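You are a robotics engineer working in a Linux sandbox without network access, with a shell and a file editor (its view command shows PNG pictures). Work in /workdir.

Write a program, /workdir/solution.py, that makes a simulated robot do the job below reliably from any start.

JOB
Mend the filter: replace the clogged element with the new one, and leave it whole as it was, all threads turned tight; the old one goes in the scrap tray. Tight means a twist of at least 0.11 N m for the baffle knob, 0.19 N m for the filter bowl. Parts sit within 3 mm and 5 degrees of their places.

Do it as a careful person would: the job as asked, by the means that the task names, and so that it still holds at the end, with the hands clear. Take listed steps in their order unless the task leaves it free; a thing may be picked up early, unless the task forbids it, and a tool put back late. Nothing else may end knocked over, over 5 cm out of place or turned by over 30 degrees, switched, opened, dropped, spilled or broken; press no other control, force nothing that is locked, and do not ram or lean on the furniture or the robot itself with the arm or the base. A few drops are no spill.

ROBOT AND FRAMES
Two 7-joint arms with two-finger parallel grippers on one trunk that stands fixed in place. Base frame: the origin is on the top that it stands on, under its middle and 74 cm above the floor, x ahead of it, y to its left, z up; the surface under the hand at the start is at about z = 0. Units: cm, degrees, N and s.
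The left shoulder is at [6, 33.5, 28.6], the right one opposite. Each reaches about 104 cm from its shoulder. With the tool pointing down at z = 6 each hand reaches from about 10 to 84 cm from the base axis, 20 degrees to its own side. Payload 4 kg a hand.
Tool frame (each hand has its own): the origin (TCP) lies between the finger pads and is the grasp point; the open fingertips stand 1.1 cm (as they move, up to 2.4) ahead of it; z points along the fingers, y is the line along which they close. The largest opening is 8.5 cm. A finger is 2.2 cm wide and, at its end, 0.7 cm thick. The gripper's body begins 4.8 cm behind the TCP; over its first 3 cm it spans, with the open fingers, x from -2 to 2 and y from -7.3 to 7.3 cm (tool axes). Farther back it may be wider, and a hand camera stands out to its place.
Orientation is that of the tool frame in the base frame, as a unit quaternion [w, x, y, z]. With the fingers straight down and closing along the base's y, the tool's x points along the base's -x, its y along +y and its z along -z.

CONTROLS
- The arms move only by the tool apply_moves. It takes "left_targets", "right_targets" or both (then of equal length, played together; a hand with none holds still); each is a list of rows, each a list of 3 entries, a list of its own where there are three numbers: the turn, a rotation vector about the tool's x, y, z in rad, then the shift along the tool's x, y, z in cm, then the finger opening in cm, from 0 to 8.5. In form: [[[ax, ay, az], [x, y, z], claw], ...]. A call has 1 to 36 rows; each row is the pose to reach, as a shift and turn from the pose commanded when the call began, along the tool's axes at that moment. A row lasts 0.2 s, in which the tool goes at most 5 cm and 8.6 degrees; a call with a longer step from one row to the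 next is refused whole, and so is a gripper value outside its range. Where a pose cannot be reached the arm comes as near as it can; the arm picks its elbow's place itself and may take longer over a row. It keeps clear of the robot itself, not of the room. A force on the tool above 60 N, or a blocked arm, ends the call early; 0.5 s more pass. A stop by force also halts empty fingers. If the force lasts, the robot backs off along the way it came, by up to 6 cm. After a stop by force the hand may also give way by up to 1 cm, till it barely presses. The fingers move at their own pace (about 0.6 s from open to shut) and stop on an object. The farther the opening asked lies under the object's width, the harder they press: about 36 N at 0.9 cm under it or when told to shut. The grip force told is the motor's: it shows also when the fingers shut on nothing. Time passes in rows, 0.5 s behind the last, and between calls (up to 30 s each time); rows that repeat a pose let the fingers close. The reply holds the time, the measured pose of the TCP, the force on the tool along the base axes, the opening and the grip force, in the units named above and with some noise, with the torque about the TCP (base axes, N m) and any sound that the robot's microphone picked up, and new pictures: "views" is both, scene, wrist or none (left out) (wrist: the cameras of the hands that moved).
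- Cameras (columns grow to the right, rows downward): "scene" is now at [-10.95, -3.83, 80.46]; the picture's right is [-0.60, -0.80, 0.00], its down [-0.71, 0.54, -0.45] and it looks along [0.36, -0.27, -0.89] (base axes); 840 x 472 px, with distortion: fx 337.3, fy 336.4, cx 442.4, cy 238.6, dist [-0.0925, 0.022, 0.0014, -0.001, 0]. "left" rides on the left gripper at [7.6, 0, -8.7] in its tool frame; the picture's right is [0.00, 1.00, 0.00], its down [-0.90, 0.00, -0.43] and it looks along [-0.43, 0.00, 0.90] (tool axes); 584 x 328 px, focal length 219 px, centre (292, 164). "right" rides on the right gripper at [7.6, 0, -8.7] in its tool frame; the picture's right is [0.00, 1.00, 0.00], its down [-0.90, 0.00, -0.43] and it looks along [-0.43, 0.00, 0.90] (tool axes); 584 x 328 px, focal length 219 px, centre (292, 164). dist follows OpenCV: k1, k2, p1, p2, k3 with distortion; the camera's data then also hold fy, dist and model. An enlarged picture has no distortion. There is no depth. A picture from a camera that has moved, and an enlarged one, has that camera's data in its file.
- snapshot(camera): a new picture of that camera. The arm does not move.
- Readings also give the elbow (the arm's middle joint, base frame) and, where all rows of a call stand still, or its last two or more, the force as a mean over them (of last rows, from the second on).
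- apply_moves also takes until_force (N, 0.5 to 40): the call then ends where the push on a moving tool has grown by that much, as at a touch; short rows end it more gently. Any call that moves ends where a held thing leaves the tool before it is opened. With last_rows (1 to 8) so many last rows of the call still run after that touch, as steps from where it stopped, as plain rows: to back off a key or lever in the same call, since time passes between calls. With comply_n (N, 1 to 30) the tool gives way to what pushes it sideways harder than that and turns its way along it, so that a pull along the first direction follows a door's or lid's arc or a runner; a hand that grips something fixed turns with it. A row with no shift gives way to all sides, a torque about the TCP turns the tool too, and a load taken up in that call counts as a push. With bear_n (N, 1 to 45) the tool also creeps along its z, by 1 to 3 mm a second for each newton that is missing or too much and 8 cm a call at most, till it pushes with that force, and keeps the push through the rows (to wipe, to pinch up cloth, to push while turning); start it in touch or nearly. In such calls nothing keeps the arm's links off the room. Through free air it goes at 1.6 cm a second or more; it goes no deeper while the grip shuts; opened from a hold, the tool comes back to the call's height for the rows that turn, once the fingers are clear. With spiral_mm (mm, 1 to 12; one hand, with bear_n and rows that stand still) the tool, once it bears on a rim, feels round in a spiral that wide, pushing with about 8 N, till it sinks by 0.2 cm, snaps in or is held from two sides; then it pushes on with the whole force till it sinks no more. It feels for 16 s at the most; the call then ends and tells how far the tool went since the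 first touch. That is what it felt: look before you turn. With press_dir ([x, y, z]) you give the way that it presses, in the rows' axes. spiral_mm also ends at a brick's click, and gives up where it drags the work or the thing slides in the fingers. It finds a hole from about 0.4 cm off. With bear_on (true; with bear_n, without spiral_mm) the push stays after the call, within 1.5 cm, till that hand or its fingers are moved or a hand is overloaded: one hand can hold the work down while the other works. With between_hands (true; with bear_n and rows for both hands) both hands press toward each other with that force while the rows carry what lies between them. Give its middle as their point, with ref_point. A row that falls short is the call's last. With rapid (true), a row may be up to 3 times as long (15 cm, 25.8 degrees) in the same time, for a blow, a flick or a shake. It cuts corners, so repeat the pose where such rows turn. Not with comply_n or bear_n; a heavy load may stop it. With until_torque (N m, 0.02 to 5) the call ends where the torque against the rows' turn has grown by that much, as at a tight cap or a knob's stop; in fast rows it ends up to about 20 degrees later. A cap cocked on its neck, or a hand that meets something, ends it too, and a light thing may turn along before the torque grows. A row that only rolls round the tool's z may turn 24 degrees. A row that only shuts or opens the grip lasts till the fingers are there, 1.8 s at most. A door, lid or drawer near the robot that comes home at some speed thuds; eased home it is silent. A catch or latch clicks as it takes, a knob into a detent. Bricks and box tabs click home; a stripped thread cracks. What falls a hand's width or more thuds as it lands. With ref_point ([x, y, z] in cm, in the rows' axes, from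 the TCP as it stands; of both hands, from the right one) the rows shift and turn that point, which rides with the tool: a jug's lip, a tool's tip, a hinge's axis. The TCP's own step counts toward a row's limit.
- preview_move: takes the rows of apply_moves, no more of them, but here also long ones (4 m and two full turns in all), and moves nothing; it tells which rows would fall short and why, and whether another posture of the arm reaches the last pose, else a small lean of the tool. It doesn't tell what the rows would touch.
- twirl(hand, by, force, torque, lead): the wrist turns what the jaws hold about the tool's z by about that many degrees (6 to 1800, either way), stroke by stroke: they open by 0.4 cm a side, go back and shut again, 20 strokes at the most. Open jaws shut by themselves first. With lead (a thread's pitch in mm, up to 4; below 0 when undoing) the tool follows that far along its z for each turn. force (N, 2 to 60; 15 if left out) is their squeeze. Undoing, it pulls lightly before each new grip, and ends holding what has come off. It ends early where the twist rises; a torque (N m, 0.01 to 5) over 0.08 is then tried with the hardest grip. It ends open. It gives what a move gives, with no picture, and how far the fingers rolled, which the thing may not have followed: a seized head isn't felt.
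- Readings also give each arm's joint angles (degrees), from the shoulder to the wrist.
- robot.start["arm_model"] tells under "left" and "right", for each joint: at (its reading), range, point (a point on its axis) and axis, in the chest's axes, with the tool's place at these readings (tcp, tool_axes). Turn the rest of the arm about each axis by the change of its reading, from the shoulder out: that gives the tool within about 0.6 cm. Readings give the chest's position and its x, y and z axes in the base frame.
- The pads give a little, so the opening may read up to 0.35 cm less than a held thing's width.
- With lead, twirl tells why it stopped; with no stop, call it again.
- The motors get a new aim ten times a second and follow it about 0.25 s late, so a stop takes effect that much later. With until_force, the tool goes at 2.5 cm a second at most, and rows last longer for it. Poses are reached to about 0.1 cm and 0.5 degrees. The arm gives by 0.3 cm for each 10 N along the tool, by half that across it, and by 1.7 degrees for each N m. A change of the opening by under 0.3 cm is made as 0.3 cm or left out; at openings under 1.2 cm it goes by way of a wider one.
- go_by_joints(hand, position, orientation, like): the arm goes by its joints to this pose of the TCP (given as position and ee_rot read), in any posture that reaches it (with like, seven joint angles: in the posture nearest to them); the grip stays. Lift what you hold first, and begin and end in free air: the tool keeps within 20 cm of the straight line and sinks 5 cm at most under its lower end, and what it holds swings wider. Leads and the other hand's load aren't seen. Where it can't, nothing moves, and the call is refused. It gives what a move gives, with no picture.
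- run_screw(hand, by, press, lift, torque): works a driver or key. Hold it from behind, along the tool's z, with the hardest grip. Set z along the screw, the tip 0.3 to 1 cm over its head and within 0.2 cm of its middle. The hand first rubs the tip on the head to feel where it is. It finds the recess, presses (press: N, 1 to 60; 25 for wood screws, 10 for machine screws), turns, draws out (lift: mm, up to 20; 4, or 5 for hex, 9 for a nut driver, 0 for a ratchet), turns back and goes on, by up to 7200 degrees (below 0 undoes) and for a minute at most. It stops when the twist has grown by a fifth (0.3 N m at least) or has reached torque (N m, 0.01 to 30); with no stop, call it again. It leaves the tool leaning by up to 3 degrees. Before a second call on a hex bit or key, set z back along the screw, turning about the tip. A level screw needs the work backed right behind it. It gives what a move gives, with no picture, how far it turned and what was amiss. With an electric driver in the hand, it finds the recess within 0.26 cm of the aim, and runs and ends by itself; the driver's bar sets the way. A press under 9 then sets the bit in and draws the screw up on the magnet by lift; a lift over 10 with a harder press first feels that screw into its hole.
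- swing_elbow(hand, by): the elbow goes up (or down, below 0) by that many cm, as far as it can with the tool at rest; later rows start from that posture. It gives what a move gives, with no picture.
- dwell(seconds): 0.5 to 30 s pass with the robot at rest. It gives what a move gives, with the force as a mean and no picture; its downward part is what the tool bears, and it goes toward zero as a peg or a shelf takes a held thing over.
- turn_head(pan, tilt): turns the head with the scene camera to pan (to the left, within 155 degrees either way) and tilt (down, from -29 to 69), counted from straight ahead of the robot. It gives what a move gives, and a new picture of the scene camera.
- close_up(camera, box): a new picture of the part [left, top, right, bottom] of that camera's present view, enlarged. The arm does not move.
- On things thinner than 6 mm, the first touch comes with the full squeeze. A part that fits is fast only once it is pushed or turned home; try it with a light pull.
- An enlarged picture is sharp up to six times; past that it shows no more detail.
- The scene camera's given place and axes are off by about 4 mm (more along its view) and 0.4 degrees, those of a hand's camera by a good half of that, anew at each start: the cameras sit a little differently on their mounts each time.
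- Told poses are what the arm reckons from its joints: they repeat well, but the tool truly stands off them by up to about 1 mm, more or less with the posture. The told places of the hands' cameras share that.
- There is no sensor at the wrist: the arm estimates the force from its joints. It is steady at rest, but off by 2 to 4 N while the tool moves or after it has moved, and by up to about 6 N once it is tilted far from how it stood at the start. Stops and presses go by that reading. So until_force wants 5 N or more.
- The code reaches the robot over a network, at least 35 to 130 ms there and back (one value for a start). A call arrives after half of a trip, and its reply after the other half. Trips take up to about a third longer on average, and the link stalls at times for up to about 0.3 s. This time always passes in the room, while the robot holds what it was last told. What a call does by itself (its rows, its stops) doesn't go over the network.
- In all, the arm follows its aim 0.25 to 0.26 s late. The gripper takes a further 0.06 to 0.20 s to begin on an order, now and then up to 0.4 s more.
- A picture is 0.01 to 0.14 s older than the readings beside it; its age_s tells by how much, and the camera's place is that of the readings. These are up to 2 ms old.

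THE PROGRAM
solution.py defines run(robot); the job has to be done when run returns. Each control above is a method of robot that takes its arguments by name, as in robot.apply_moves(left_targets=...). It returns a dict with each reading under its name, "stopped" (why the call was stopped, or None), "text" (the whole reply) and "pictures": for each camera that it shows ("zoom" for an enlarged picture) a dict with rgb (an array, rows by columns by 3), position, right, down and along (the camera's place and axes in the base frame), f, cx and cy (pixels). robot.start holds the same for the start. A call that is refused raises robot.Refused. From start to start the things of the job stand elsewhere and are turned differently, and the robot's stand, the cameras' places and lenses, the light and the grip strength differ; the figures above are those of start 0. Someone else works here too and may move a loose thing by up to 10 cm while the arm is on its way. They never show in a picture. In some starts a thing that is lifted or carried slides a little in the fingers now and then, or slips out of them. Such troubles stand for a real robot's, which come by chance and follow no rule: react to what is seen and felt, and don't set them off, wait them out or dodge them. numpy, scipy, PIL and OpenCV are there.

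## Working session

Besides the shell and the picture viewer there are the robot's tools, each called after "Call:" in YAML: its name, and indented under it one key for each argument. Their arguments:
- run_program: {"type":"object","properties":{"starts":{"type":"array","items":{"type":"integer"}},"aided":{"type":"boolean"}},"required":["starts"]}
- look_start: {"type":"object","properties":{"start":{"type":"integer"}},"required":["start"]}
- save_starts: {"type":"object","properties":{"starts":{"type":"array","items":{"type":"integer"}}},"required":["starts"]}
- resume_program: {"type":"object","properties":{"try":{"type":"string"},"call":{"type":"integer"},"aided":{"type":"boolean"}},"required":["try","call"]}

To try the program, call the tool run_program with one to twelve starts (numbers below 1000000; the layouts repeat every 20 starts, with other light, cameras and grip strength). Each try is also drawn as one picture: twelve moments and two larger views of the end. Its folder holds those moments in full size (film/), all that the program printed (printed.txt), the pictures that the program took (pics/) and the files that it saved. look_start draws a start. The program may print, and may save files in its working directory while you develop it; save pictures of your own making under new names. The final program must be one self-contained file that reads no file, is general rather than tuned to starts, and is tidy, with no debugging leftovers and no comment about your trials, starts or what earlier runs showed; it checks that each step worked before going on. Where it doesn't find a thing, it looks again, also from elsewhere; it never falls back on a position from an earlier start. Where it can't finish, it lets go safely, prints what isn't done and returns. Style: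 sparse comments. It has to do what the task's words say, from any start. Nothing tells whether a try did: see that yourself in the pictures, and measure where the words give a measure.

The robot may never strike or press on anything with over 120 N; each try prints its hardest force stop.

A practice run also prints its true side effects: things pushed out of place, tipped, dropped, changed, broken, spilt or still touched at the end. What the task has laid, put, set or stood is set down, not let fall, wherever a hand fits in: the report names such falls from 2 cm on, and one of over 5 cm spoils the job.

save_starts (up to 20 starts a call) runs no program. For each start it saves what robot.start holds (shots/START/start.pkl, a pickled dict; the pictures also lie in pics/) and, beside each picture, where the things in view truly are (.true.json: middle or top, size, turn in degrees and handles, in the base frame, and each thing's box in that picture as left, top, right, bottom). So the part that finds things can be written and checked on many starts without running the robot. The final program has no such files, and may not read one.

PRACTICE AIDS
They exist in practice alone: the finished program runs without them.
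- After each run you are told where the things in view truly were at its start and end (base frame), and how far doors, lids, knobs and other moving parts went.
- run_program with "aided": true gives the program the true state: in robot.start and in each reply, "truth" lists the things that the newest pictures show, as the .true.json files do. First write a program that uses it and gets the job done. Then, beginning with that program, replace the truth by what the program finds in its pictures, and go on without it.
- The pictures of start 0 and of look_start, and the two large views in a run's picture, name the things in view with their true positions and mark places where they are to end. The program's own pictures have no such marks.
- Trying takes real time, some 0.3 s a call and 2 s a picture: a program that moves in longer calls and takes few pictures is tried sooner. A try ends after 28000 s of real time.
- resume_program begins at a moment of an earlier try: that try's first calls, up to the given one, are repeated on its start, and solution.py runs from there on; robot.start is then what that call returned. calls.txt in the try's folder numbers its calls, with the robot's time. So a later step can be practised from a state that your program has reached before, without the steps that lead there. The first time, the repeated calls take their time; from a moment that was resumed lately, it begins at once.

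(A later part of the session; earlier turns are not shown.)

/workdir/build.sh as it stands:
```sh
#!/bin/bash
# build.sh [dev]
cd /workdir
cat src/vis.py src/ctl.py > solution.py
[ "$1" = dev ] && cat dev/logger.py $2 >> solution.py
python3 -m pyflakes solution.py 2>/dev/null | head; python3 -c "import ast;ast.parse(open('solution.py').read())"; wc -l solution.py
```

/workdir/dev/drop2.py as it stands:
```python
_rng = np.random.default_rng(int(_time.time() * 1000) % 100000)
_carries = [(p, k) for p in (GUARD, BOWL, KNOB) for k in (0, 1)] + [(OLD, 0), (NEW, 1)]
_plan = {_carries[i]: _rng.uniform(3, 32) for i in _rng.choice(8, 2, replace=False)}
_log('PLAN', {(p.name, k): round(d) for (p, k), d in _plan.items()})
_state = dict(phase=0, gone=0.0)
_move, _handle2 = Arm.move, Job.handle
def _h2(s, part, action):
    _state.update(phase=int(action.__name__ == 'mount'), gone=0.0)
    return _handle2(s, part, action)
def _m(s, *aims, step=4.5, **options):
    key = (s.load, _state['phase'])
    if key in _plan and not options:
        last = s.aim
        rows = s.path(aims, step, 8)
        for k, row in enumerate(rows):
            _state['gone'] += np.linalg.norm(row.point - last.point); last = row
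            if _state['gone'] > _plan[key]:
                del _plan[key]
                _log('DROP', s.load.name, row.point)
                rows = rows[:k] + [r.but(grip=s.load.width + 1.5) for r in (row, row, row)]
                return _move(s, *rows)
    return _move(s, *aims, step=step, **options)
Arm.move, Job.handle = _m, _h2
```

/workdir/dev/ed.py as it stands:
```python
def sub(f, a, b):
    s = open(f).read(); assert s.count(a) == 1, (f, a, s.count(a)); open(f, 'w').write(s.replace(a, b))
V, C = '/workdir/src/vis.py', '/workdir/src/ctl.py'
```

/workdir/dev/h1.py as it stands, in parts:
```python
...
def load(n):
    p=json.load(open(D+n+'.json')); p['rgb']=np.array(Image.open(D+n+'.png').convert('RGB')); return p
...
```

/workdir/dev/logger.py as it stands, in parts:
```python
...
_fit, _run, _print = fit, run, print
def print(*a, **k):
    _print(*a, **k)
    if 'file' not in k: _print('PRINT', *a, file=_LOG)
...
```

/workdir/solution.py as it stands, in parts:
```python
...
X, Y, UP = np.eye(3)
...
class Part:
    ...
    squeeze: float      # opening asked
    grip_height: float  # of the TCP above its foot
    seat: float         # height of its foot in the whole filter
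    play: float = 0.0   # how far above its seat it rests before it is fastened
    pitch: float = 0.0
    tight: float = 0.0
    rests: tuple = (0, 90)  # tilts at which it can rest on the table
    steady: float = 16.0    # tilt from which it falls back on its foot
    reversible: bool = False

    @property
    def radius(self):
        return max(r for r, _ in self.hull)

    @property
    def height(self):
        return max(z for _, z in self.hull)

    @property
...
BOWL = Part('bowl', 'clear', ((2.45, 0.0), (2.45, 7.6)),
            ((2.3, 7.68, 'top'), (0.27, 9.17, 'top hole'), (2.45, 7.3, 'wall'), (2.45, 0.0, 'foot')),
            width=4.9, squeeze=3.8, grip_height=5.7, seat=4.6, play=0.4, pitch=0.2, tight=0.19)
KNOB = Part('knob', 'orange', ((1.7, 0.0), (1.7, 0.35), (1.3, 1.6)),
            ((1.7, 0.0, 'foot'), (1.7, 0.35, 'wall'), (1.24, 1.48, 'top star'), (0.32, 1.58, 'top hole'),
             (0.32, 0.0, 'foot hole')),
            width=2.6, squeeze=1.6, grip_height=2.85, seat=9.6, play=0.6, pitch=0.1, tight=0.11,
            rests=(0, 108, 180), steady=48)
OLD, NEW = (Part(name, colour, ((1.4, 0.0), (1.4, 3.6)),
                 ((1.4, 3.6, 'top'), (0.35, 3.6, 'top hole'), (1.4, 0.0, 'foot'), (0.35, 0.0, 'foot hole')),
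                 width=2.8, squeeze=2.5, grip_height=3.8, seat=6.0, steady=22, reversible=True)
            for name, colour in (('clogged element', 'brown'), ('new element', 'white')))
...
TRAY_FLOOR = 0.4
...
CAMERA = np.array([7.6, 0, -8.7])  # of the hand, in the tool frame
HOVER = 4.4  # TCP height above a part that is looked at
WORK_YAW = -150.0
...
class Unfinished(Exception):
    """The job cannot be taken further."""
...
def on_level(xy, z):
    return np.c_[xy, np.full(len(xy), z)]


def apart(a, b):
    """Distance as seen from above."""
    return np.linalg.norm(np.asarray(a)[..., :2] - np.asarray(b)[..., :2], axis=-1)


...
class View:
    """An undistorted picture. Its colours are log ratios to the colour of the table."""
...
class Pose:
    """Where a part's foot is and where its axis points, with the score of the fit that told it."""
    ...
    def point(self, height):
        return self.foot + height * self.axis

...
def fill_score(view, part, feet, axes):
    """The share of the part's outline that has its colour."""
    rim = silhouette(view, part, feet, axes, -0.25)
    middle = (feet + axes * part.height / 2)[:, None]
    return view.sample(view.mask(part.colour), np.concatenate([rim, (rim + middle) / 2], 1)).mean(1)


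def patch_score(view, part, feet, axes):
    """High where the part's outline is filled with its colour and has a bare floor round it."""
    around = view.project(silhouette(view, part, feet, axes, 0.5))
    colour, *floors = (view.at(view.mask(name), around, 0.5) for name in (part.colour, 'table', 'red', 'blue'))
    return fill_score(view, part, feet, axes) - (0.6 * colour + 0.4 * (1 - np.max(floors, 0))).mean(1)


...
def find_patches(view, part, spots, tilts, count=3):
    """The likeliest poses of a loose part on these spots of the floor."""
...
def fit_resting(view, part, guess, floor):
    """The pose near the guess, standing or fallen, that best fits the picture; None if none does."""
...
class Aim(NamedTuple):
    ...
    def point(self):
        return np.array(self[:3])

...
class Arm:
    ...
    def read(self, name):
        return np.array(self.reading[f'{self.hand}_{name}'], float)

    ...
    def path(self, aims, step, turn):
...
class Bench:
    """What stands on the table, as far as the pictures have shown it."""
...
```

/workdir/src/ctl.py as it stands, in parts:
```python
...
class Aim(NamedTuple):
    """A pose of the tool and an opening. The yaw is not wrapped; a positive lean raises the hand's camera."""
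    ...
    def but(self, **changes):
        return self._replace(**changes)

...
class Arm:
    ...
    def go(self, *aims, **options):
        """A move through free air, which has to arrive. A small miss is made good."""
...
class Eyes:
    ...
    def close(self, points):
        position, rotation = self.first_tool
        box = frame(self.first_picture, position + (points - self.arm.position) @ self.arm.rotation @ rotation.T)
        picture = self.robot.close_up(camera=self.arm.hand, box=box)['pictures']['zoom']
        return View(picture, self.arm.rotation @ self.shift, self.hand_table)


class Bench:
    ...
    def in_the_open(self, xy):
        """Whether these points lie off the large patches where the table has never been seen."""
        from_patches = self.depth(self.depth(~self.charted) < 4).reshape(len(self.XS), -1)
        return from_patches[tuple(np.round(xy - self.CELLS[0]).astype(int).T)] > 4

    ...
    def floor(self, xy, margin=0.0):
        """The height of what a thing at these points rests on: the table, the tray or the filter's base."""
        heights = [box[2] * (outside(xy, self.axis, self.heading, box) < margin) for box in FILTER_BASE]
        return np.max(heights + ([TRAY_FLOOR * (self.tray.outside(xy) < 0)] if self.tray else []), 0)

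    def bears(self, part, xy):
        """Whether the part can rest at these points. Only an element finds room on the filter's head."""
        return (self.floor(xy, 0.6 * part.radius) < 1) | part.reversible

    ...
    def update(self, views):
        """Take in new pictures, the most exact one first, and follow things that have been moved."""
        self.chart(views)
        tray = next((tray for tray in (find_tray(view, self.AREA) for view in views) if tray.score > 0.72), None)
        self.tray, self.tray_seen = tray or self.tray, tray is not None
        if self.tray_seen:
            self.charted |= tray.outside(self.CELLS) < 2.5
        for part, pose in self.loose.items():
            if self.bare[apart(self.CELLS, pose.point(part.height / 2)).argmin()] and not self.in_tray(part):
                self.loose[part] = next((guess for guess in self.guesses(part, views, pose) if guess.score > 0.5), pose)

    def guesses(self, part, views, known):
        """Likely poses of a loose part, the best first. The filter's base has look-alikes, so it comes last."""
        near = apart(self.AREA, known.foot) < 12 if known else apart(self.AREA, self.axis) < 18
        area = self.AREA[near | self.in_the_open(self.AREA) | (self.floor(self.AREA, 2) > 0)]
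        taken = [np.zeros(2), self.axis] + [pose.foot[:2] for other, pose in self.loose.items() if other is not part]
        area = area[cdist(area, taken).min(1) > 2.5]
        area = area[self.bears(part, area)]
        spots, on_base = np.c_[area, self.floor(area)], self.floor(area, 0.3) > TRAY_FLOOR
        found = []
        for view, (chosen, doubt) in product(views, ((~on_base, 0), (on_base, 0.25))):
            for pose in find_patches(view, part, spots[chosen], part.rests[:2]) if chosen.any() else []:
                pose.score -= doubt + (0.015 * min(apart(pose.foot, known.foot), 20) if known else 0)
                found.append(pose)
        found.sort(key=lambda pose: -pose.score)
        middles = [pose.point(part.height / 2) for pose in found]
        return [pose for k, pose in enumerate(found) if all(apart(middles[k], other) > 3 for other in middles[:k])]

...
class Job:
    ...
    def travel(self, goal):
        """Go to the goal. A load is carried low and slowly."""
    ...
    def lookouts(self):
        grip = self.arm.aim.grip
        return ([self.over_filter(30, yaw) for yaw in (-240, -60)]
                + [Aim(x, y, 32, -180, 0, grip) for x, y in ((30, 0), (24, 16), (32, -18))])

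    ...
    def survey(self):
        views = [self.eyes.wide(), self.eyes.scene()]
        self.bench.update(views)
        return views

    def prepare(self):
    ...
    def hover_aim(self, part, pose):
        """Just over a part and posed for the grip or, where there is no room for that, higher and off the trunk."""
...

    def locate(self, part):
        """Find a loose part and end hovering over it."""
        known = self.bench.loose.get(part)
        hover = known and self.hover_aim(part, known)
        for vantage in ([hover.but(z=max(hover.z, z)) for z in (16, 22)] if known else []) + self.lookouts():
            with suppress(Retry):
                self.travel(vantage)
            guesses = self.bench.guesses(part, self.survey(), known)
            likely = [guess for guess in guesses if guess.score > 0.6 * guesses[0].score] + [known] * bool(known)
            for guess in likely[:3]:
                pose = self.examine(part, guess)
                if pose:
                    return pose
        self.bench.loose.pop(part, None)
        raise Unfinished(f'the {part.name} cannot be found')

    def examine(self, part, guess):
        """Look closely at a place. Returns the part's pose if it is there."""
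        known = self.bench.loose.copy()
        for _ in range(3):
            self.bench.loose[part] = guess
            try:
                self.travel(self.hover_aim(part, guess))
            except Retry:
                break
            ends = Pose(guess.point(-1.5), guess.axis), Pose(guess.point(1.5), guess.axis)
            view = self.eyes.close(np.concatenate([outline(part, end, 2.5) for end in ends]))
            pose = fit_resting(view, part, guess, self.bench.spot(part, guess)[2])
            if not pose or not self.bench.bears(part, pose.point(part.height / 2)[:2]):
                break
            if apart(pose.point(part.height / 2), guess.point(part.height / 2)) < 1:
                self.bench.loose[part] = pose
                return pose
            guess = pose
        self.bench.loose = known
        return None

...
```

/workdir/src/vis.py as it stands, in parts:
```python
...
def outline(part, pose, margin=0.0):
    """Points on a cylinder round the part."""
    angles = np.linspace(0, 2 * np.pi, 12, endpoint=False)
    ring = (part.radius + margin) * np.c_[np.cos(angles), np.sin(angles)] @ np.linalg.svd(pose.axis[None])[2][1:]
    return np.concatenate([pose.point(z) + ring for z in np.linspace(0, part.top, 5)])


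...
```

```bash
cd /workdir && ls runs/045_start638/pics/*.png | xargs -n1 basename | tr '\n' ' '; echo; grep -n "snapshot\|close_up" runs/045_start638/calls.txt | awk '{print $1,$2,$4}' | tr '\n' ';' | cut -c1-2500
```

```text
000_left.png 000_right.png 000_scene.png 006_scene.png 007_zoom.png 009_right.png 012_zoom.png 014_zoom.png 015_right.png 017_zoom.png 020_zoom.png 031_zoom.png 032_right.png 033_zoom.png 037_zoom.png 045_zoom.png 075_zoom.png 076_right.png 078_zoom.png 085_zoom.png 093_zoom.png 145_zoom.png 146_right.png 147_zoom.png 155_zoom.png 165_zoom.png 175_zoom.png 178_right.png 179_zoom.png 182_zoom.png 190_right.png 191_zoom.png 194_zoom.png 199_right.png 200_zoom.png 204_zoom.png 210_zoom.png 214_zoom.png 221_zoom.png 226_right.png 227_zoom.png 230_zoom.png 238_zoom.png 249_zoom.png 265_zoom.png 269_zoom.png 389_zoom.png 398_zoom.png 408_zoom.png 417_zoom.png 426_zoom.png 435_zoom.png 445_zoom.png 454_zoom.png 463_zoom.png 473_zoom.png 482_zoom.png 491_zoom.png 500_zoom.png 510_zoom.png 519_zoom.png 528_zoom.png 538_zoom.png 
5:5 14.7 close_up;7:7 18.2 snapshot;9:9 20.4 close_up;11:11 24.6 close_up;12:12 25.3 snapshot;13:13 25.4 close_up;15:15 30.4 close_up;24:24 42.3 close_up;25:25 43.0 snapshot;26:26 43.2 close_up;29:29 48.4 close_up;36:36 58.2 close_up;59:59 106.7 close_up;60:60 107.4 snapshot;61:61 107.5 close_up;67:67 115.5 close_up;74:74 127.5 close_up;117:117 225.0 close_up;118:118 225.8 snapshot;119:119 225.9 close_up;126:126 232.2 close_up;135:135 245.1 close_up;144:144 259.7 close_up;147:147 264.2 snapshot;148:148 264.3 close_up;151:151 266.4 close_up;158:158 276.6 snapshot;159:159 276.8 close_up;162:162 280.2 close_up;167:167 284.3 snapshot;168:168 284.4 close_up;171:171 287.6 close_up;177:177 295.0 close_up;181:181 300.2 close_up;187:187 311.8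 close_up;192:192 315.2 snapshot;193:193 315.3 close_up;196:196 317.7 close_up;203:203 323.5 close_up;214:214 330.1 close_up;229:229 339.3 close_up;233:233 346.9 close_up;343:343 605.0 close_up;352:352 615.6 close_up;361:361 626.1 close_up;370:370 636.5 close_up;379:379 647.1 close_up;388:388 657.5 close_up;397:397 668.0 close_up;406:406 678.4 close_up;415:415 688.9 close_up;424:424 699.3 close_up;433:433 709.8 close_up;442:442 720.2 close_up;451:451 730.9 close_up;460:460 741.3 close_up;469:469 752.0 close_up;478:478 762.4 close_up;487:487 772.8 close_up;
```

View /workdir/runs/045_start638/film.png

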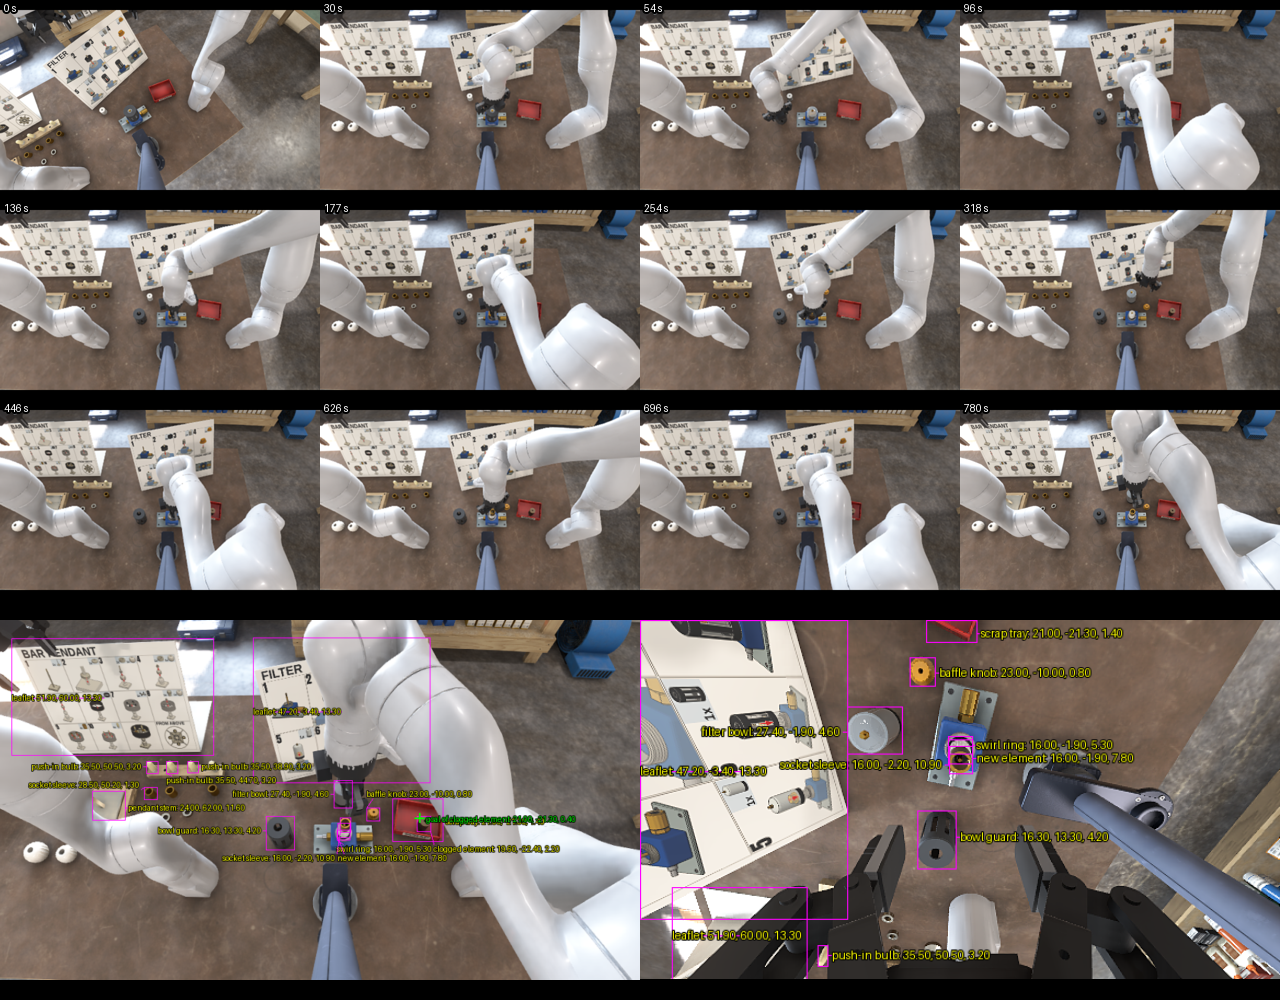

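```bash
cd /workdir && python3 - <<'E'
from PIL import Image, ImageDraw
import json
names=['165_zoom','226_right','227_zoom','230_zoom','238_zoom','249_zoom','265_zoom','269_zoom','389_zoom']
ims=[Image.open(f'runs/045_start638/pics/{n}.png').convert('RGB') for n in names]
W=560
ims=[i.resize((W,int(i.height*W/i.width))) for i in ims]
H=330
out=Image.new('RGB',(W*3,H*3))
for k,i in enumerate(ims):
    out.paste(i,((k%3)*W,(k//3)*H)); ImageDraw.Draw(out).text(((k%3)*W+4,(k//3)*H+4),names[k],fill=(255,255,0))
    print(names[k],json.load(open(f'runs/045_start638/pics/{names[k]}.json'))['position'])
out.save('/tmp/a.png')
E
sed -n 186,236p runs/045_start638/calls.txt | awk '{print $1,$2,$4}' | tr '\n' ';'
```

```text
165_zoom [34.8, -5.2, 16.09]
226_right [38.57, -13.85, 24.64]
227_zoom [-10.0, 0.0, 80.17]
230_zoom [38.5, -13.72, 14.58]
238_zoom [27.81, 44.48, 16.14]
249_zoom [27.53, 43.38, 16.12]
265_zoom [27.59, 43.45, 15.96]
269_zoom [20.79, 0.69, 26.2]
389_zoom [22.39, 1.73, 24.28]
186 311.7 apply_moves;187 311.8 close_up;188 312.1 preview_move;189 312.1 preview_move;190 312.4 preview_move;191 315.1 apply_moves;192 315.2 snapshot;193 315.3 close_up;194 315.8 preview_move;195 317.6 apply_moves;196 317.7 close_up;197 318.1 preview_move;198 318.2 preview_move;199 318.3 preview_move;200 318.4 preview_move;201 318.6 preview_move;202 323.3 apply_moves;203 323.5 close_up;204 327.7 preview_move;205 327.8 preview_move;206 327.9 preview_move;207 328.0 preview_move;208 328.1 preview_move;209 328.2 preview_move;210 328.4 preview_move;211 328.5 preview_move;212 328.6 preview_move;213 330.0 apply_moves;214 330.1 close_up;215 332.3 preview_move;216 332.4 preview_move;217 332.6 preview_move;218 332.7 preview_move;219 332.8 preview_move;220 332.9 preview_move;221 333.0 preview_move;222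 333.1 preview_move;223 333.2 preview_move;224 333.4 preview_move;225 334.2 apply_moves;226 336.2 apply_moves;227 337.4 apply_moves;228 339.2 apply_moves;229 339.3 close_up;230 340.0 preview_move;231 340.1 preview_move;232 346.8 apply_moves;233 346.9 close_up;234 348.7 apply_moves;235 349.5 apply_moves;236 352.1 apply_moves;
```

View /tmp/a.png

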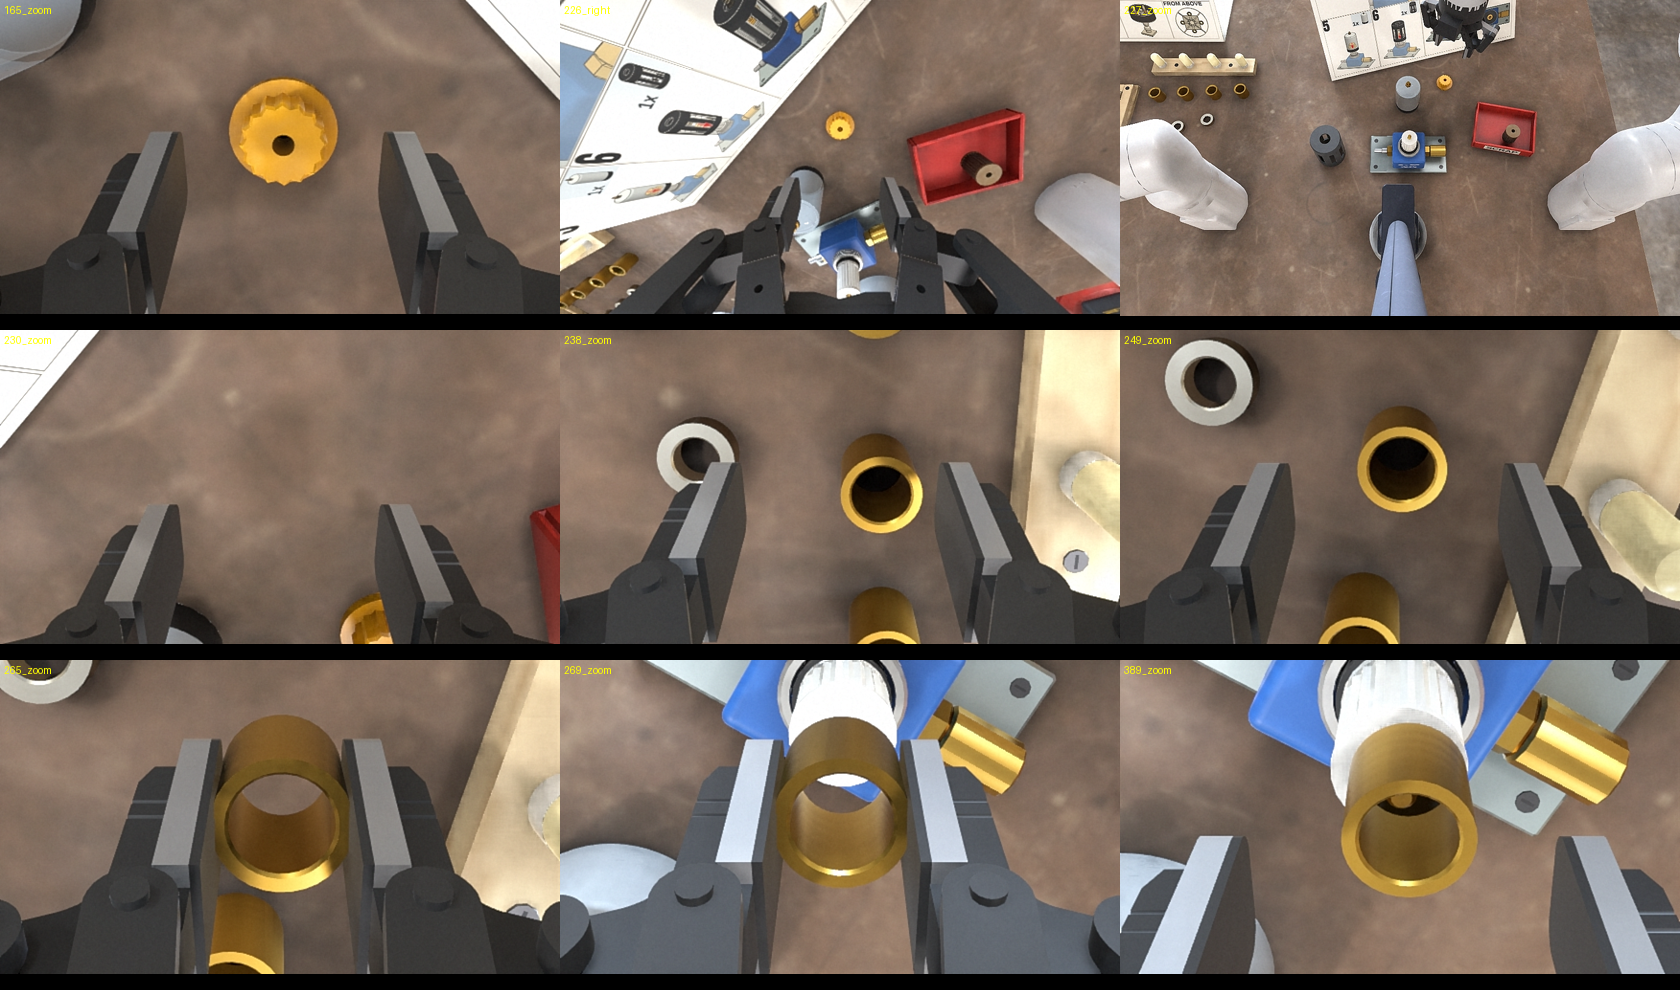

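```bash
cd /workdir && cat > dev/h4.py <<'E'
import sys, json, time; sys.path.insert(0,'/workdir')
from solution import *
from PIL import Image
np.set_printoptions(precision=2, suppress=True)
D='runs/045_start638/pics/'
def load(n):
    p=json.load(open(D+n+'.json')); p['rgb']=np.array(Image.open(D+n+'.png').convert('RGB')); return p
table=View(load('009_right')).table
spots=on_level(Bench.AREA,0)
for n,t in (('226_right',table),('227_zoom',None)):
    v=View(load(n),0,t)
    for part in (KNOB,NEW,OLD,BOWL):
        print(n,part.name,[(q.point(part.height/2)[:2].round(1).tolist(),round(q.tilt),round(float(q.score),2)) for q in find_patches(v,part,spots,part.rests[:2],6)])
for n in ('238_zoom','249_zoom'):
    v=View(load(n),0,table)
    for part in (KNOB,NEW,OLD):
      for xy in ((29.1,38.6),(29.4,32.8),(23.2,39.1),(35.5,38.9)):
        q=fit_resting(v,part,Pose(np.r_[xy,0.],UP),0)
        if q: print(n,part.name,xy,q.foot,round(q.tilt),round(q.score,2),fill_score(v,part,q.foot[None],q.axis[None]),patch_score(v,part,q.foot[None],q.axis[None]))
E
python3 dev/h4.py
python3 - <<'E'
import glob,re,collections,numpy as np
S=collections.defaultdict(list)
for f in sorted(glob.glob('/workdir/runs/0[1-4]*/log.txt')):
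    if int(f.split('/')[3][:3])<21: continue
    L=open(f).read().split('\n')
    for i,l in enumerate(L):
        m=re.match(r'\s+CHOSE \(array\(\[(.*?)\]\), (\d+), (-?\d+), ([\d.]+)\)',l)
        if not m: continue
        foot=np.array(m[1].split(','),float); k=i-1
        while 'FIT' in L[k]:
            n=re.match(r'\s+FIT (.*?) foot=\[(.*?)\] tilt=([\d.]+).*score=([\d.]+) fill=([\d.]+) err=\[(.*?)\] ttilt=(\d+)',L[k]); k-=1
            if n and np.allclose(np.array(n[2].split(),float),foot,atol=0.02):
                e=np.linalg.norm(np.array(n[6].split(),float)); ok=e<0.7
                S[n[1],int(m[2]),ok].append((float(m[4]),float(n[5]))); break
for k,v in sorted(S.items()):
    v=np.array(v); print(k,len(v),'score',np.percentile(v[:,0],[0,5,25,50,100]).round(2),'fill',np.percentile(v[:,1],[0,5,50]).round(2))
E
```

```text
226_right knob [([32.0, -10.0], 0, 0.99), ([29.6, 32.0], 108, 0.74), ([15.2, -6.4], 108, 0.67), ([29.2, 40.4], 108, 0.59), ([28.8, 46.8], 108, 0.57), ([29.2, 36.0], 0, 0.56)]
226_right new element [([24.8, -1.2], 0, 0.64), ([19.6, 2.4], 90, 0.62), ([40.0, -10.0], 0, 0.58), ([34.4, 12.8], 90, 0.49), ([9.2, 2.0], 0, 0.45), ([4.8, -1.2], 90, 0.45)]
226_right clogged element [([18.8, -22.8], 0, 0.83), ([30.0, -21.6], 0, 0.52), ([19.2, -29.2], 0, 0.44), ([15.2, -16.4], 90, 0.44), ([37.2, -20.8], 0, 0.39), ([-11.6, -30.0], 90, 0.38)]
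226_right bowl [([8.8, -30.8], 90, 0.58), ([25.6, -1.6], 90, 0.53), ([11.2, -0.0], 0, 0.46), ([20.0, -8.8], 90, 0.44), ([4.8, -31.2], 90, 0.42), ([29.2, -3.2], 0, 0.41)]
227_zoom knob [([30.8, -9.2], 108, 0.95), ([28.0, 38.8], 108, 0.92), ([28.0, 44.8], 108, 0.91), ([28.4, 33.2], 108, 0.9), ([15.6, -7.2], 108, 0.51)]
227_zoom new element [([12.4, -6.8], 90, 0.66), ([12.8, 3.6], 90, 0.58), ([17.2, 4.0], 90, 0.58), ([16.4, -1.6], 90, 0.55), ([29.6, -0.8], 90, 0.49), ([-12.0, 3.6], 0, 0.49)]
227_zoom clogged element [([18.8, -22.0], 0, 0.88), ([8.0, -6.4], 0, 0.51), ([-5.2, -29.2], 0, 0.49), ([27.6, -21.2], 90, 0.46), ([-6.0, -16.8], 0, 0.46), ([33.2, 46.4], 90, 0.45)]
227_zoom bowl [([26.8, -1.6], 0, 0.84), ([13.6, 4.0], 0, 0.69), ([16.0, 14.0], 0, 0.59), ([16.8, -1.6], 0, 0.56), ([4.4, 30.8], 90, 0.53), ([-8.8, 0.4], 90, 0.52)]
238_zoom knob (29.1, 38.6) [29.22 38.16  0.  ] 0 0.55 [0.83] [0.81]
249_zoom knob (29.1, 38.6) [29.25 38.16  0.  ] 0 0.55 [0.75] [0.75]
('bowl', 0, np.True_) 61 score [0.57 0.58 0.6  0.61 0.66] fill [0.77 0.79 0.93]
('bowl', 90, np.True_) 14 score [0.47 0.48 0.5  0.52 0.66] fill [0.82 0.85 0.91]
('clogged element', 0, np.False_) 2 score [0.66 0.66 0.66 0.66 0.67] fill [0.92 0.92 0.95]
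('clogged element', 0, np.True_) 25 score [0.81 0.83 0.84 0.85 0.88] fill [0.53 0.55 0.89]
('clogged element', 90, np.True_) 8 score [0.54 0.54 0.55 0.62 0.8 ] fill [0.43 0.44 0.52]
('guard', 0, np.True_) 53 score [0.54 0.55 0.57 0.59 0.65] fill [0.65 0.67 0.94]
('guard', 90, np.True_) 17 score [0.48 0.5  0.52 0.54 0.61] fill [0.78 0.89 1.  ]
('guard', 180, np.True_) 3 score [0.6  0.6  0.6  0.61 0.61] fill [0.69 0.69 0.72]
('knob', 0, np.False_) 2 score [0.75 0.75 0.76 0.76 0.78] fill [0.96 0.96 0.98]
('knob', 0, np.True_) 60 score [0.52 0.75 0.79 0.81 0.85] fill [0.78 0.96 1.  ]
('knob', 108, np.False_) 1 score [0.81 0.81 0.81 0.81 0.81] fill [0.37 0.37 0.37]
('knob', 108, np.True_) 23 score [0.6  0.61 0.64 0.7  0.83] fill [0.71 0.95 1.  ]
('knob', 180, np.False_) 2 score [0.82 0.82 0.82 0.82 0.83] fill [1. 1. 1.]
('knob', 180, np.True_) 2 score [0.83 0.83 0.83 0.84 0.84] fill [1. 1. 1.]
('new element', 0, np.False_) 2 score [0.65 0.66 0.68 0.72 0.78] fill [0.86 0.87 0.93]
('new element', 0, np.True_) 36 score [0.63 0.69 0.73 0.74 0.78] fill [0.47 0.79 0.94]
('new element', 90, np.False_) 20 score [0.46 0.47 0.49 0.55 0.7 ] fill [0.48 0.49 0.66]
('new element', 90, np.True_) 3 score [0.65 0.65 0.66 0.68 0.69] fill [1. 1. 1.]
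```

```bash
cd /workdir && python3 - <<'E'
import sys; sys.path.insert(0,'dev')
from ed import *
sub(V,'''    reversible: bool = False
''','''    reversible: bool = False
    sure: float = 0.45      # score of a fit that tells it from look-alikes
''')
sub(V,'''rests=(0, 108, 180), steady=48)''','''rests=(0, 108, 180), steady=48, sure=0.6)''')
sub(V,'''steady=22, reversible=True)''','''steady=22, reversible=True, sure=0.52)''')
sub(V,'''HOVER = 4.4 ''','''NEAR = 13  # within which a thing that someone has moved is found again
HOVER = 4.4 ''')
sub(C,'''                self.loose[part] = next((guess for guess in self.guesses(part, views, pose) if guess.score > 0.5), pose)
''','''                self.loose[part] = next((guess for guess in self.guesses(part, views, pose)
                                         if guess.score > 0.5 and apart(guess.foot, pose.foot) < NEAR), pose)
''')
sub(C,'''        near = apart(self.AREA, known.foot) < 12 if known else apart(self.AREA, self.axis) < 18
        area = self.AREA[near | self.in_the_open(self.AREA) | (self.floor(self.AREA, 2) > 0)]
        taken = [np.zeros(2), self.axis] + [pose.foot[:2] for other, pose in self.loose.items() if other is not part]
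        area = area[cdist(area, taken).min(1) > 2.5]
        area = area[self.bears(part, area)]
        spots, on_base = np.c_[area, self.floor(area)], self.floor(area, 0.3) > TRAY_FLOOR
        found = []
        for view, (chosen, doubt) in product(views, ((~on_base, 0), (on_base, 0.25))):
            for pose in find_patches(view, part, spots[chosen], part.rests[:2]) if chosen.any() else []:
''','''        area = self.AREA
        near = apart(area, known.foot) < NEAR if known else apart(area, self.axis) < 18
        taken = [np.zeros(2), self.axis] + [pose.foot[:2] for other, pose in self.loose.items() if other is not part]
        possible = near | self.in_the_open(area) | (self.floor(area, 2) > 0)
        possible &= (cdist(area, taken).min(1) > 2.5) & self.bears(part, area)
        spots, on_base = np.c_[area, self.floor(area)], self.floor(area, 0.3) > TRAY_FLOOR
        found = []
        for view, (zone, doubt) in product(views, ((near & ~on_base, 0), (~near & ~on_base, 0), (on_base, 0.25))):
            chosen = possible & zone
            for pose in find_patches(view, part, spots[chosen], part.rests[:2]) if chosen.any() else []:
''')
s=open(C).read()
a=s.index('    def locate('); b=s.index('    def examine(')
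s=s[:a]+'''    def locate(self, part):
        """Find a loose part and end hovering over it. It may be moved meanwhile, so each try has new pictures."""
        known = self.bench.loose.get(part)
        hover = known and self.hover_aim(part, known)
        for vantage in ([hover.but(z=max(hover.z, z)) for z in (16, 22)] if known else []) + self.lookouts():
            misses = []
            while len(misses) < 3:
                with suppress(Retry):
                    self.travel(vantage)
                guesses = self.bench.guesses(part, self.survey(), known)
                likely = [guess for guess in guesses if guess.score > 0.6 * guesses[0].score] + [known] * bool(known)
                guess = next((guess for guess in likely if all(apart(guess.foot, miss) > 2 for miss in misses)), None)
                if not guess:
                    break
                pose = self.examine(part, guess, doubted=not known or apart(guess.foot, known.foot) > NEAR)
                if pose:
                    return pose
                misses.append(guess.foot)
        self.bench.loose.pop(part, None)
        raise Unfinished(f'the {part.name} cannot be found')

'''+s[b:]
open(C,'w').write(s)
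sub(C,'''    def examine(self, part, guess):''','''    def examine(self, part, guess, doubted=False):''')
sub(C,'''            if apart(pose.point(part.height / 2), guess.point(part.height / 2)) < 1:
                self.bench.loose[part] = pose
''','''            if apart(pose.point(part.height / 2), guess.point(part.height / 2)) < 1:
                if doubted and pose.score < part.sure:
                    break
                self.bench.loose[part] = pose
''')
E
./build.sh; awk 'length>120' solution.py; grep -n "def guesses" -A22 src/ctl.py
```

```text
1424 solution.py
316:    def guesses(self, part, views, known):
317-        """Likely poses of a loose part, the best first. The filter's base has look-alikes, so it comes last."""
318-        area = self.AREA
319-        near = apart(area, known.foot) < NEAR if known else apart(area, self.axis) < 18
320-        taken = [np.zeros(2), self.axis] + [pose.foot[:2] for other, pose in self.loose.items() if other is not part]
321-        possible = near | self.in_the_open(area) | (self.floor(area, 2) > 0)
322-        possible &= (cdist(area, taken).min(1) > 2.5) & self.bears(part, area)
323-        spots, on_base = np.c_[area, self.floor(area)], self.floor(area, 0.3) > TRAY_FLOOR
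324-        found = []
325-        for view, (zone, doubt) in product(views, ((near & ~on_base, 0), (~near & ~on_base, 0), (on_base, 0.25))):
326-            chosen = possible & zone
327-            for pose in find_patches(view, part, spots[chosen], part.rests[:2]) if chosen.any() else []:
328-                pose.score -= doubt + (0.015 * min(apart(pose.foot, known.foot), 20) if known else 0)
329-                found.append(pose)
330-        found.sort(key=lambda pose: -pose.score)
331-        middles = [pose.point(part.height / 2) for pose in found]
332-        return [pose for k, pose in enumerate(found) if all(apart(middles[k], other) > 3 for other in middles[:k])]
333-
334-    def columns(self, without=None):
335-        """Tops of upright columns that the hand has to keep off. What is not known is taken to be tall."""
336-        unknown = self.depth(~self.charted)
337-        heights = np.minimum(5 + 2 * unknown, 27) * (unknown > 0)
338-        heights[(apart(self.CELLS, [0, 0]) < 10) & (heights > 0)] = 3.5
```

```bash
cd /workdir && python3 - <<'E'
import sys; sys.path.insert(0,'dev')
from ed import *
sub(V,"sure: float = 0.45      #","sure: float = 0.4       #")
E
cat > dev/resL.py <<'E'
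def _run(robot):
    job = Job(robot); arm, bench = job.arm, job.bench
    job.prepare()
    for part, offsets in ((KNOB, [(13.4, 34.8), (13.1, 40.6)]), (NEW, [(7.2, 41.1), (19.5, 35.1)])):
        for off in offsets:
            xy = bench.axis + off
            for yaw in (-120, -60):
                try:
                    arm.go(arm.aim.but(z=24), Aim(*xy, 24, yaw, 0, 4.8), Aim(*xy, 10.5 if off[0] > 19 else part.top + HOVER + (2 if part is KNOB else 0), yaw, 0, 4.8))
                except Retry: continue
                guess = Pose(np.r_[xy, 0.], UP)
                ends = Pose(guess.point(-1.5), guess.axis), Pose(guess.point(1.5), guess.axis)
                view = job.eyes.close(np.concatenate([outline(part, end, 2.5) for end in ends]))
                for p in (part, OLD):
                    q = fit_resting(view, p, guess, 0)
                    if q: _print(p.name, off, yaw, 'tilt', round(q.tilt), 'score %.2f fill %.2f' % (q.score, fill_score(view, p, q.foot[None], q.axis[None])[0]))
    arm.go(arm.aim.but(z=28))
E
./build.sh dev dev/resL.py
```

```text
1508 solution.py
```

Call:
run_program:
  starts: [638,630,634]
  aided: true

```text
start 638: the program ran to its end; ended at 44 s after 24 calls; force stops 0; side effects: none; picture: runs/046_start638/film.png
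truly, at the start (base frame, cm): new element middle [27.9, 9.4, 1.8], turned 144.0 degrees; baffle knob middle [16.0, -2.0, 10.4], turned -90.0 degrees; filter bowl middle [16.0, -2.0, 9.2], turned -90.0 degrees; bowl guard middle [16.0, -2.0, 8.8], turned -90.0 degrees; scrap tray top [21.0, -21.3, 0.4], turned -101.0 degrees; leaflet middle [47.2, -3.4, 13.3], turned -75.0 degrees; scrap tray middle [21.0, -21.3, 1.4], turned -101.0 degrees
truly, at the end (base frame, cm): swirl ring middle [16.0, -2.0, 5.3], turned -90.0 degrees; new element middle [27.9, 9.4, 1.8], turned 144.0 degrees; baffle knob middle [16.0, -2.0, 10.4], turned -90.0 degrees; filter bowl middle [16.0, -2.0, 9.2], turned -90.0 degrees; bowl guard middle [16.0, -2.0, 8.8], turned -90.0 degrees; clogged element middle [16.0, -2.0, 7.8], turned -90.0 degrees; scrap tray top [21.0, -21.3, 0.4], turned -101.0 degrees; push-in bulb middle [35.5, 33.1, 3.2], turned -90.0 degrees; push-in bulb middle [35.5, 38.9, 3.2], turned -90.0 degrees; socket sleeve middle [29.4, 32.8, 1.3], turned -90.0 degrees; socket sleeve middle [29.1, 38.6, 1.3], turned -90.0 degrees; push-in bulb middle [35.5, 44.7, 3.2], turned -90.0 degrees; spacer ring middle [23.2, 39.1, 0.5], turned -90.0 degrees; socket sleeve middle [28.8, 44.4, 1.3], turned -90.0 degrees; spacer ring middle [21.6, 44.8, 0.5], turned -90.0 degrees; push-in bulb middle [35.5, 50.5, 3.2], turned -90.0 degrees
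Traceback (most recent call last):
  File "solution.py", line 1488, in run
    try: _run(_SPY)
         ~~~~^^^^^^
  File "solution.py", line 1508, in _run
    arm.go(arm.aim.but(z=28))
    ~~~~~~^^^^^^^^^^^^^^^^^^^
  File "solution.py", line 589, in go
    raise Retry('the hand did not get there')
<run_path>.Retry: the hand did not get there

time 43.9

start 630: the program ran to its end; ended at 42 s after 24 calls; force stops 0; side effects: none; picture: runs/046_start630/film.png
truly, at the start (base frame, cm): new element middle [8.5, -3.3, 1.8], turned -42.0 degrees; filter bowl middle [21.0, -2.0, 9.2], turned -90.0 degrees; bowl guard middle [21.0, -2.0, 8.8], turned -90.0 degrees; scrap tray top [31.0, -19.4, 0.4], turned -108.0 degrees; scrap tray middle [31.0, -19.4, 1.4], turned -108.0 degrees; leaflet middle [54.1, -3.9, 13.3], turned -95.0 degrees; push-in bulb middle [40.5, 33.1, 3.2], turned -90.0 degrees
truly, at the end (base frame, cm): swirl ring middle [21.0, -2.0, 5.3], turned -90.0 degrees; new element middle [8.5, -3.3, 1.8], turned -42.0 degrees; baffle knob middle [21.0, -2.0, 10.4], turned -90.0 degrees; filter bowl middle [21.0, -2.0, 9.2], turned -90.0 degrees; bowl guard middle [21.0, -2.0, 8.8], turned -90.0 degrees; clogged element middle [21.0, -2.0, 7.8], turned -90.0 degrees; scrap tray top [31.0, -19.4, 0.4], turned -108.0 degrees; push-in bulb middle [40.5, 33.1, 3.2], turned -90.0 degrees; socket sleeve middle [34.4, 32.8, 1.3], turned -90.0 degrees; push-in bulb middle [40.5, 38.9, 3.2], turned -90.0 degrees; socket sleeve middle [34.1, 38.6, 1.3], turned -90.0 degrees; spacer ring middle [28.2, 39.1, 0.5], turned -90.0 degrees; push-in bulb middle [40.5, 44.7, 3.2], turned -90.0 degrees; socket sleeve middle [33.8, 44.4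, 1.3], turned -90.0 degrees; spacer ring middle [26.6, 44.8, 0.5], turned -90.0 degrees; push-in bulb middle [40.5, 50.5, 3.2], turned -90.0 degrees
Traceback (most recent call last):
  File "solution.py", line 1488, in run
    try: _run(_SPY)
         ~~~~^^^^^^
  File "solution.py", line 1508, in _run
    arm.go(arm.aim.but(z=28))
    ~~~~~~^^^^^^^^^^^^^^^^^^^
  File "solution.py", line 589, in go
    raise Retry('the hand did not get there')
<run_path>.Retry: the hand did not get there

time 42.4

start 634: the program ran to its end; ended at 77 s after 33 calls; force stops 0; side effects: none; picture: runs/046_start634/film.png
truly, at the start (base frame, cm): new element middle [30.2, -2.9, 1.8], turned 152.0 degrees; filter bowl middle [21.0, -12.0, 9.2], turned -90.0 degrees; bowl guard middle [21.0, -12.0, 8.8], turned -90.0 degrees; scrap tray top [26.4, -27.6, 0.4], turned -69.0 degrees; leaflet middle [51.3, -23.0, 13.3], turned -98.0 degrees; scrap tray middle [26.4, -27.6, 1.4], turned -69.0 degrees; push-in bulb middle [40.5, 23.1, 3.2], turned -90.0 degrees
truly, at the end (base frame, cm): new element middle [30.2, -2.9, 1.8], turned 152.0 degrees; filter bowl middle [21.0, -12.0, 9.2], turned -90.0 degrees; bowl guard middle [21.0, -12.0, 8.8], turned -90.0 degrees; clogged element middle [21.0, -12.0, 7.8], turned -90.0 degrees; scrap tray top [26.4, -27.6, 0.4], turned -69.0 degrees; push-in bulb middle [40.5, 23.1, 3.2], turned -90.0 degrees; push-in bulb middle [40.5, 28.9, 3.2], turned -90.0 degrees; push-in bulb middle [40.5, 34.7, 3.2], turned -90.0 degrees; socket sleeve middle [34.4, 22.8, 1.3], turned -90.0 degrees; socket sleeve middle [34.1, 28.6, 1.3], turned -90.0 degrees; socket sleeve middle [33.8, 34.4, 1.3], turned -90.0 degrees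; push-in bulb middle [40.5, 40.5, 3.2], turned -90.0 degrees; spacer ring middle [28.2, 29.1, 0.5], turned -90.0 degrees; socket sleeve middle [33.5, 40.2, 1.3], turned -90.0 degrees; spacer ring middle [26.6, 34.8, 0.5], turned -90.0 degrees; spacer ring middle [25.5, 40.5, 0.5], turned -90.0 degrees
knob (13.4, 34.8) -120 tilt 0 score 0.54 fill 0.84
knob (13.4, 34.8) -60 tilt 0 score 0.56 fill 0.76
knob (13.1, 40.6) -120 tilt 0 score 0.55 fill 0.83
knob (13.1, 40.6) -60 tilt 0 score 0.55 fill 0.77
time 77.1
```

```bash
cd /workdir && sed -i 's/steady=48, sure=0.6)/steady=48, sure=0.59)/' src/vis.py && ./build.sh && for s in 6 7; do python3 dev/mock.py $s 0.02 | tail -2 | cut -c1-100; done; ./build.sh dev dev/drop2.py
```

```text
1424 solution.py
Stopped: the guard cannot be found. Not done: take off the guard, unscrew the bowl, unscrew the knob
87.73846153846203 86 {'clogg': ([21.0, -2.0, 6.0], None), 'knob': ([21.0, -2.0, 9.6], 1), 'bowl': ([
The filter is mended.
573.055537920229 330 {'clogg': ([31.0, -19.0, 0.4], None), 'knob': ([21.0, -2.0, 9.6], 1), 'bowl': (
1514 solution.py
```

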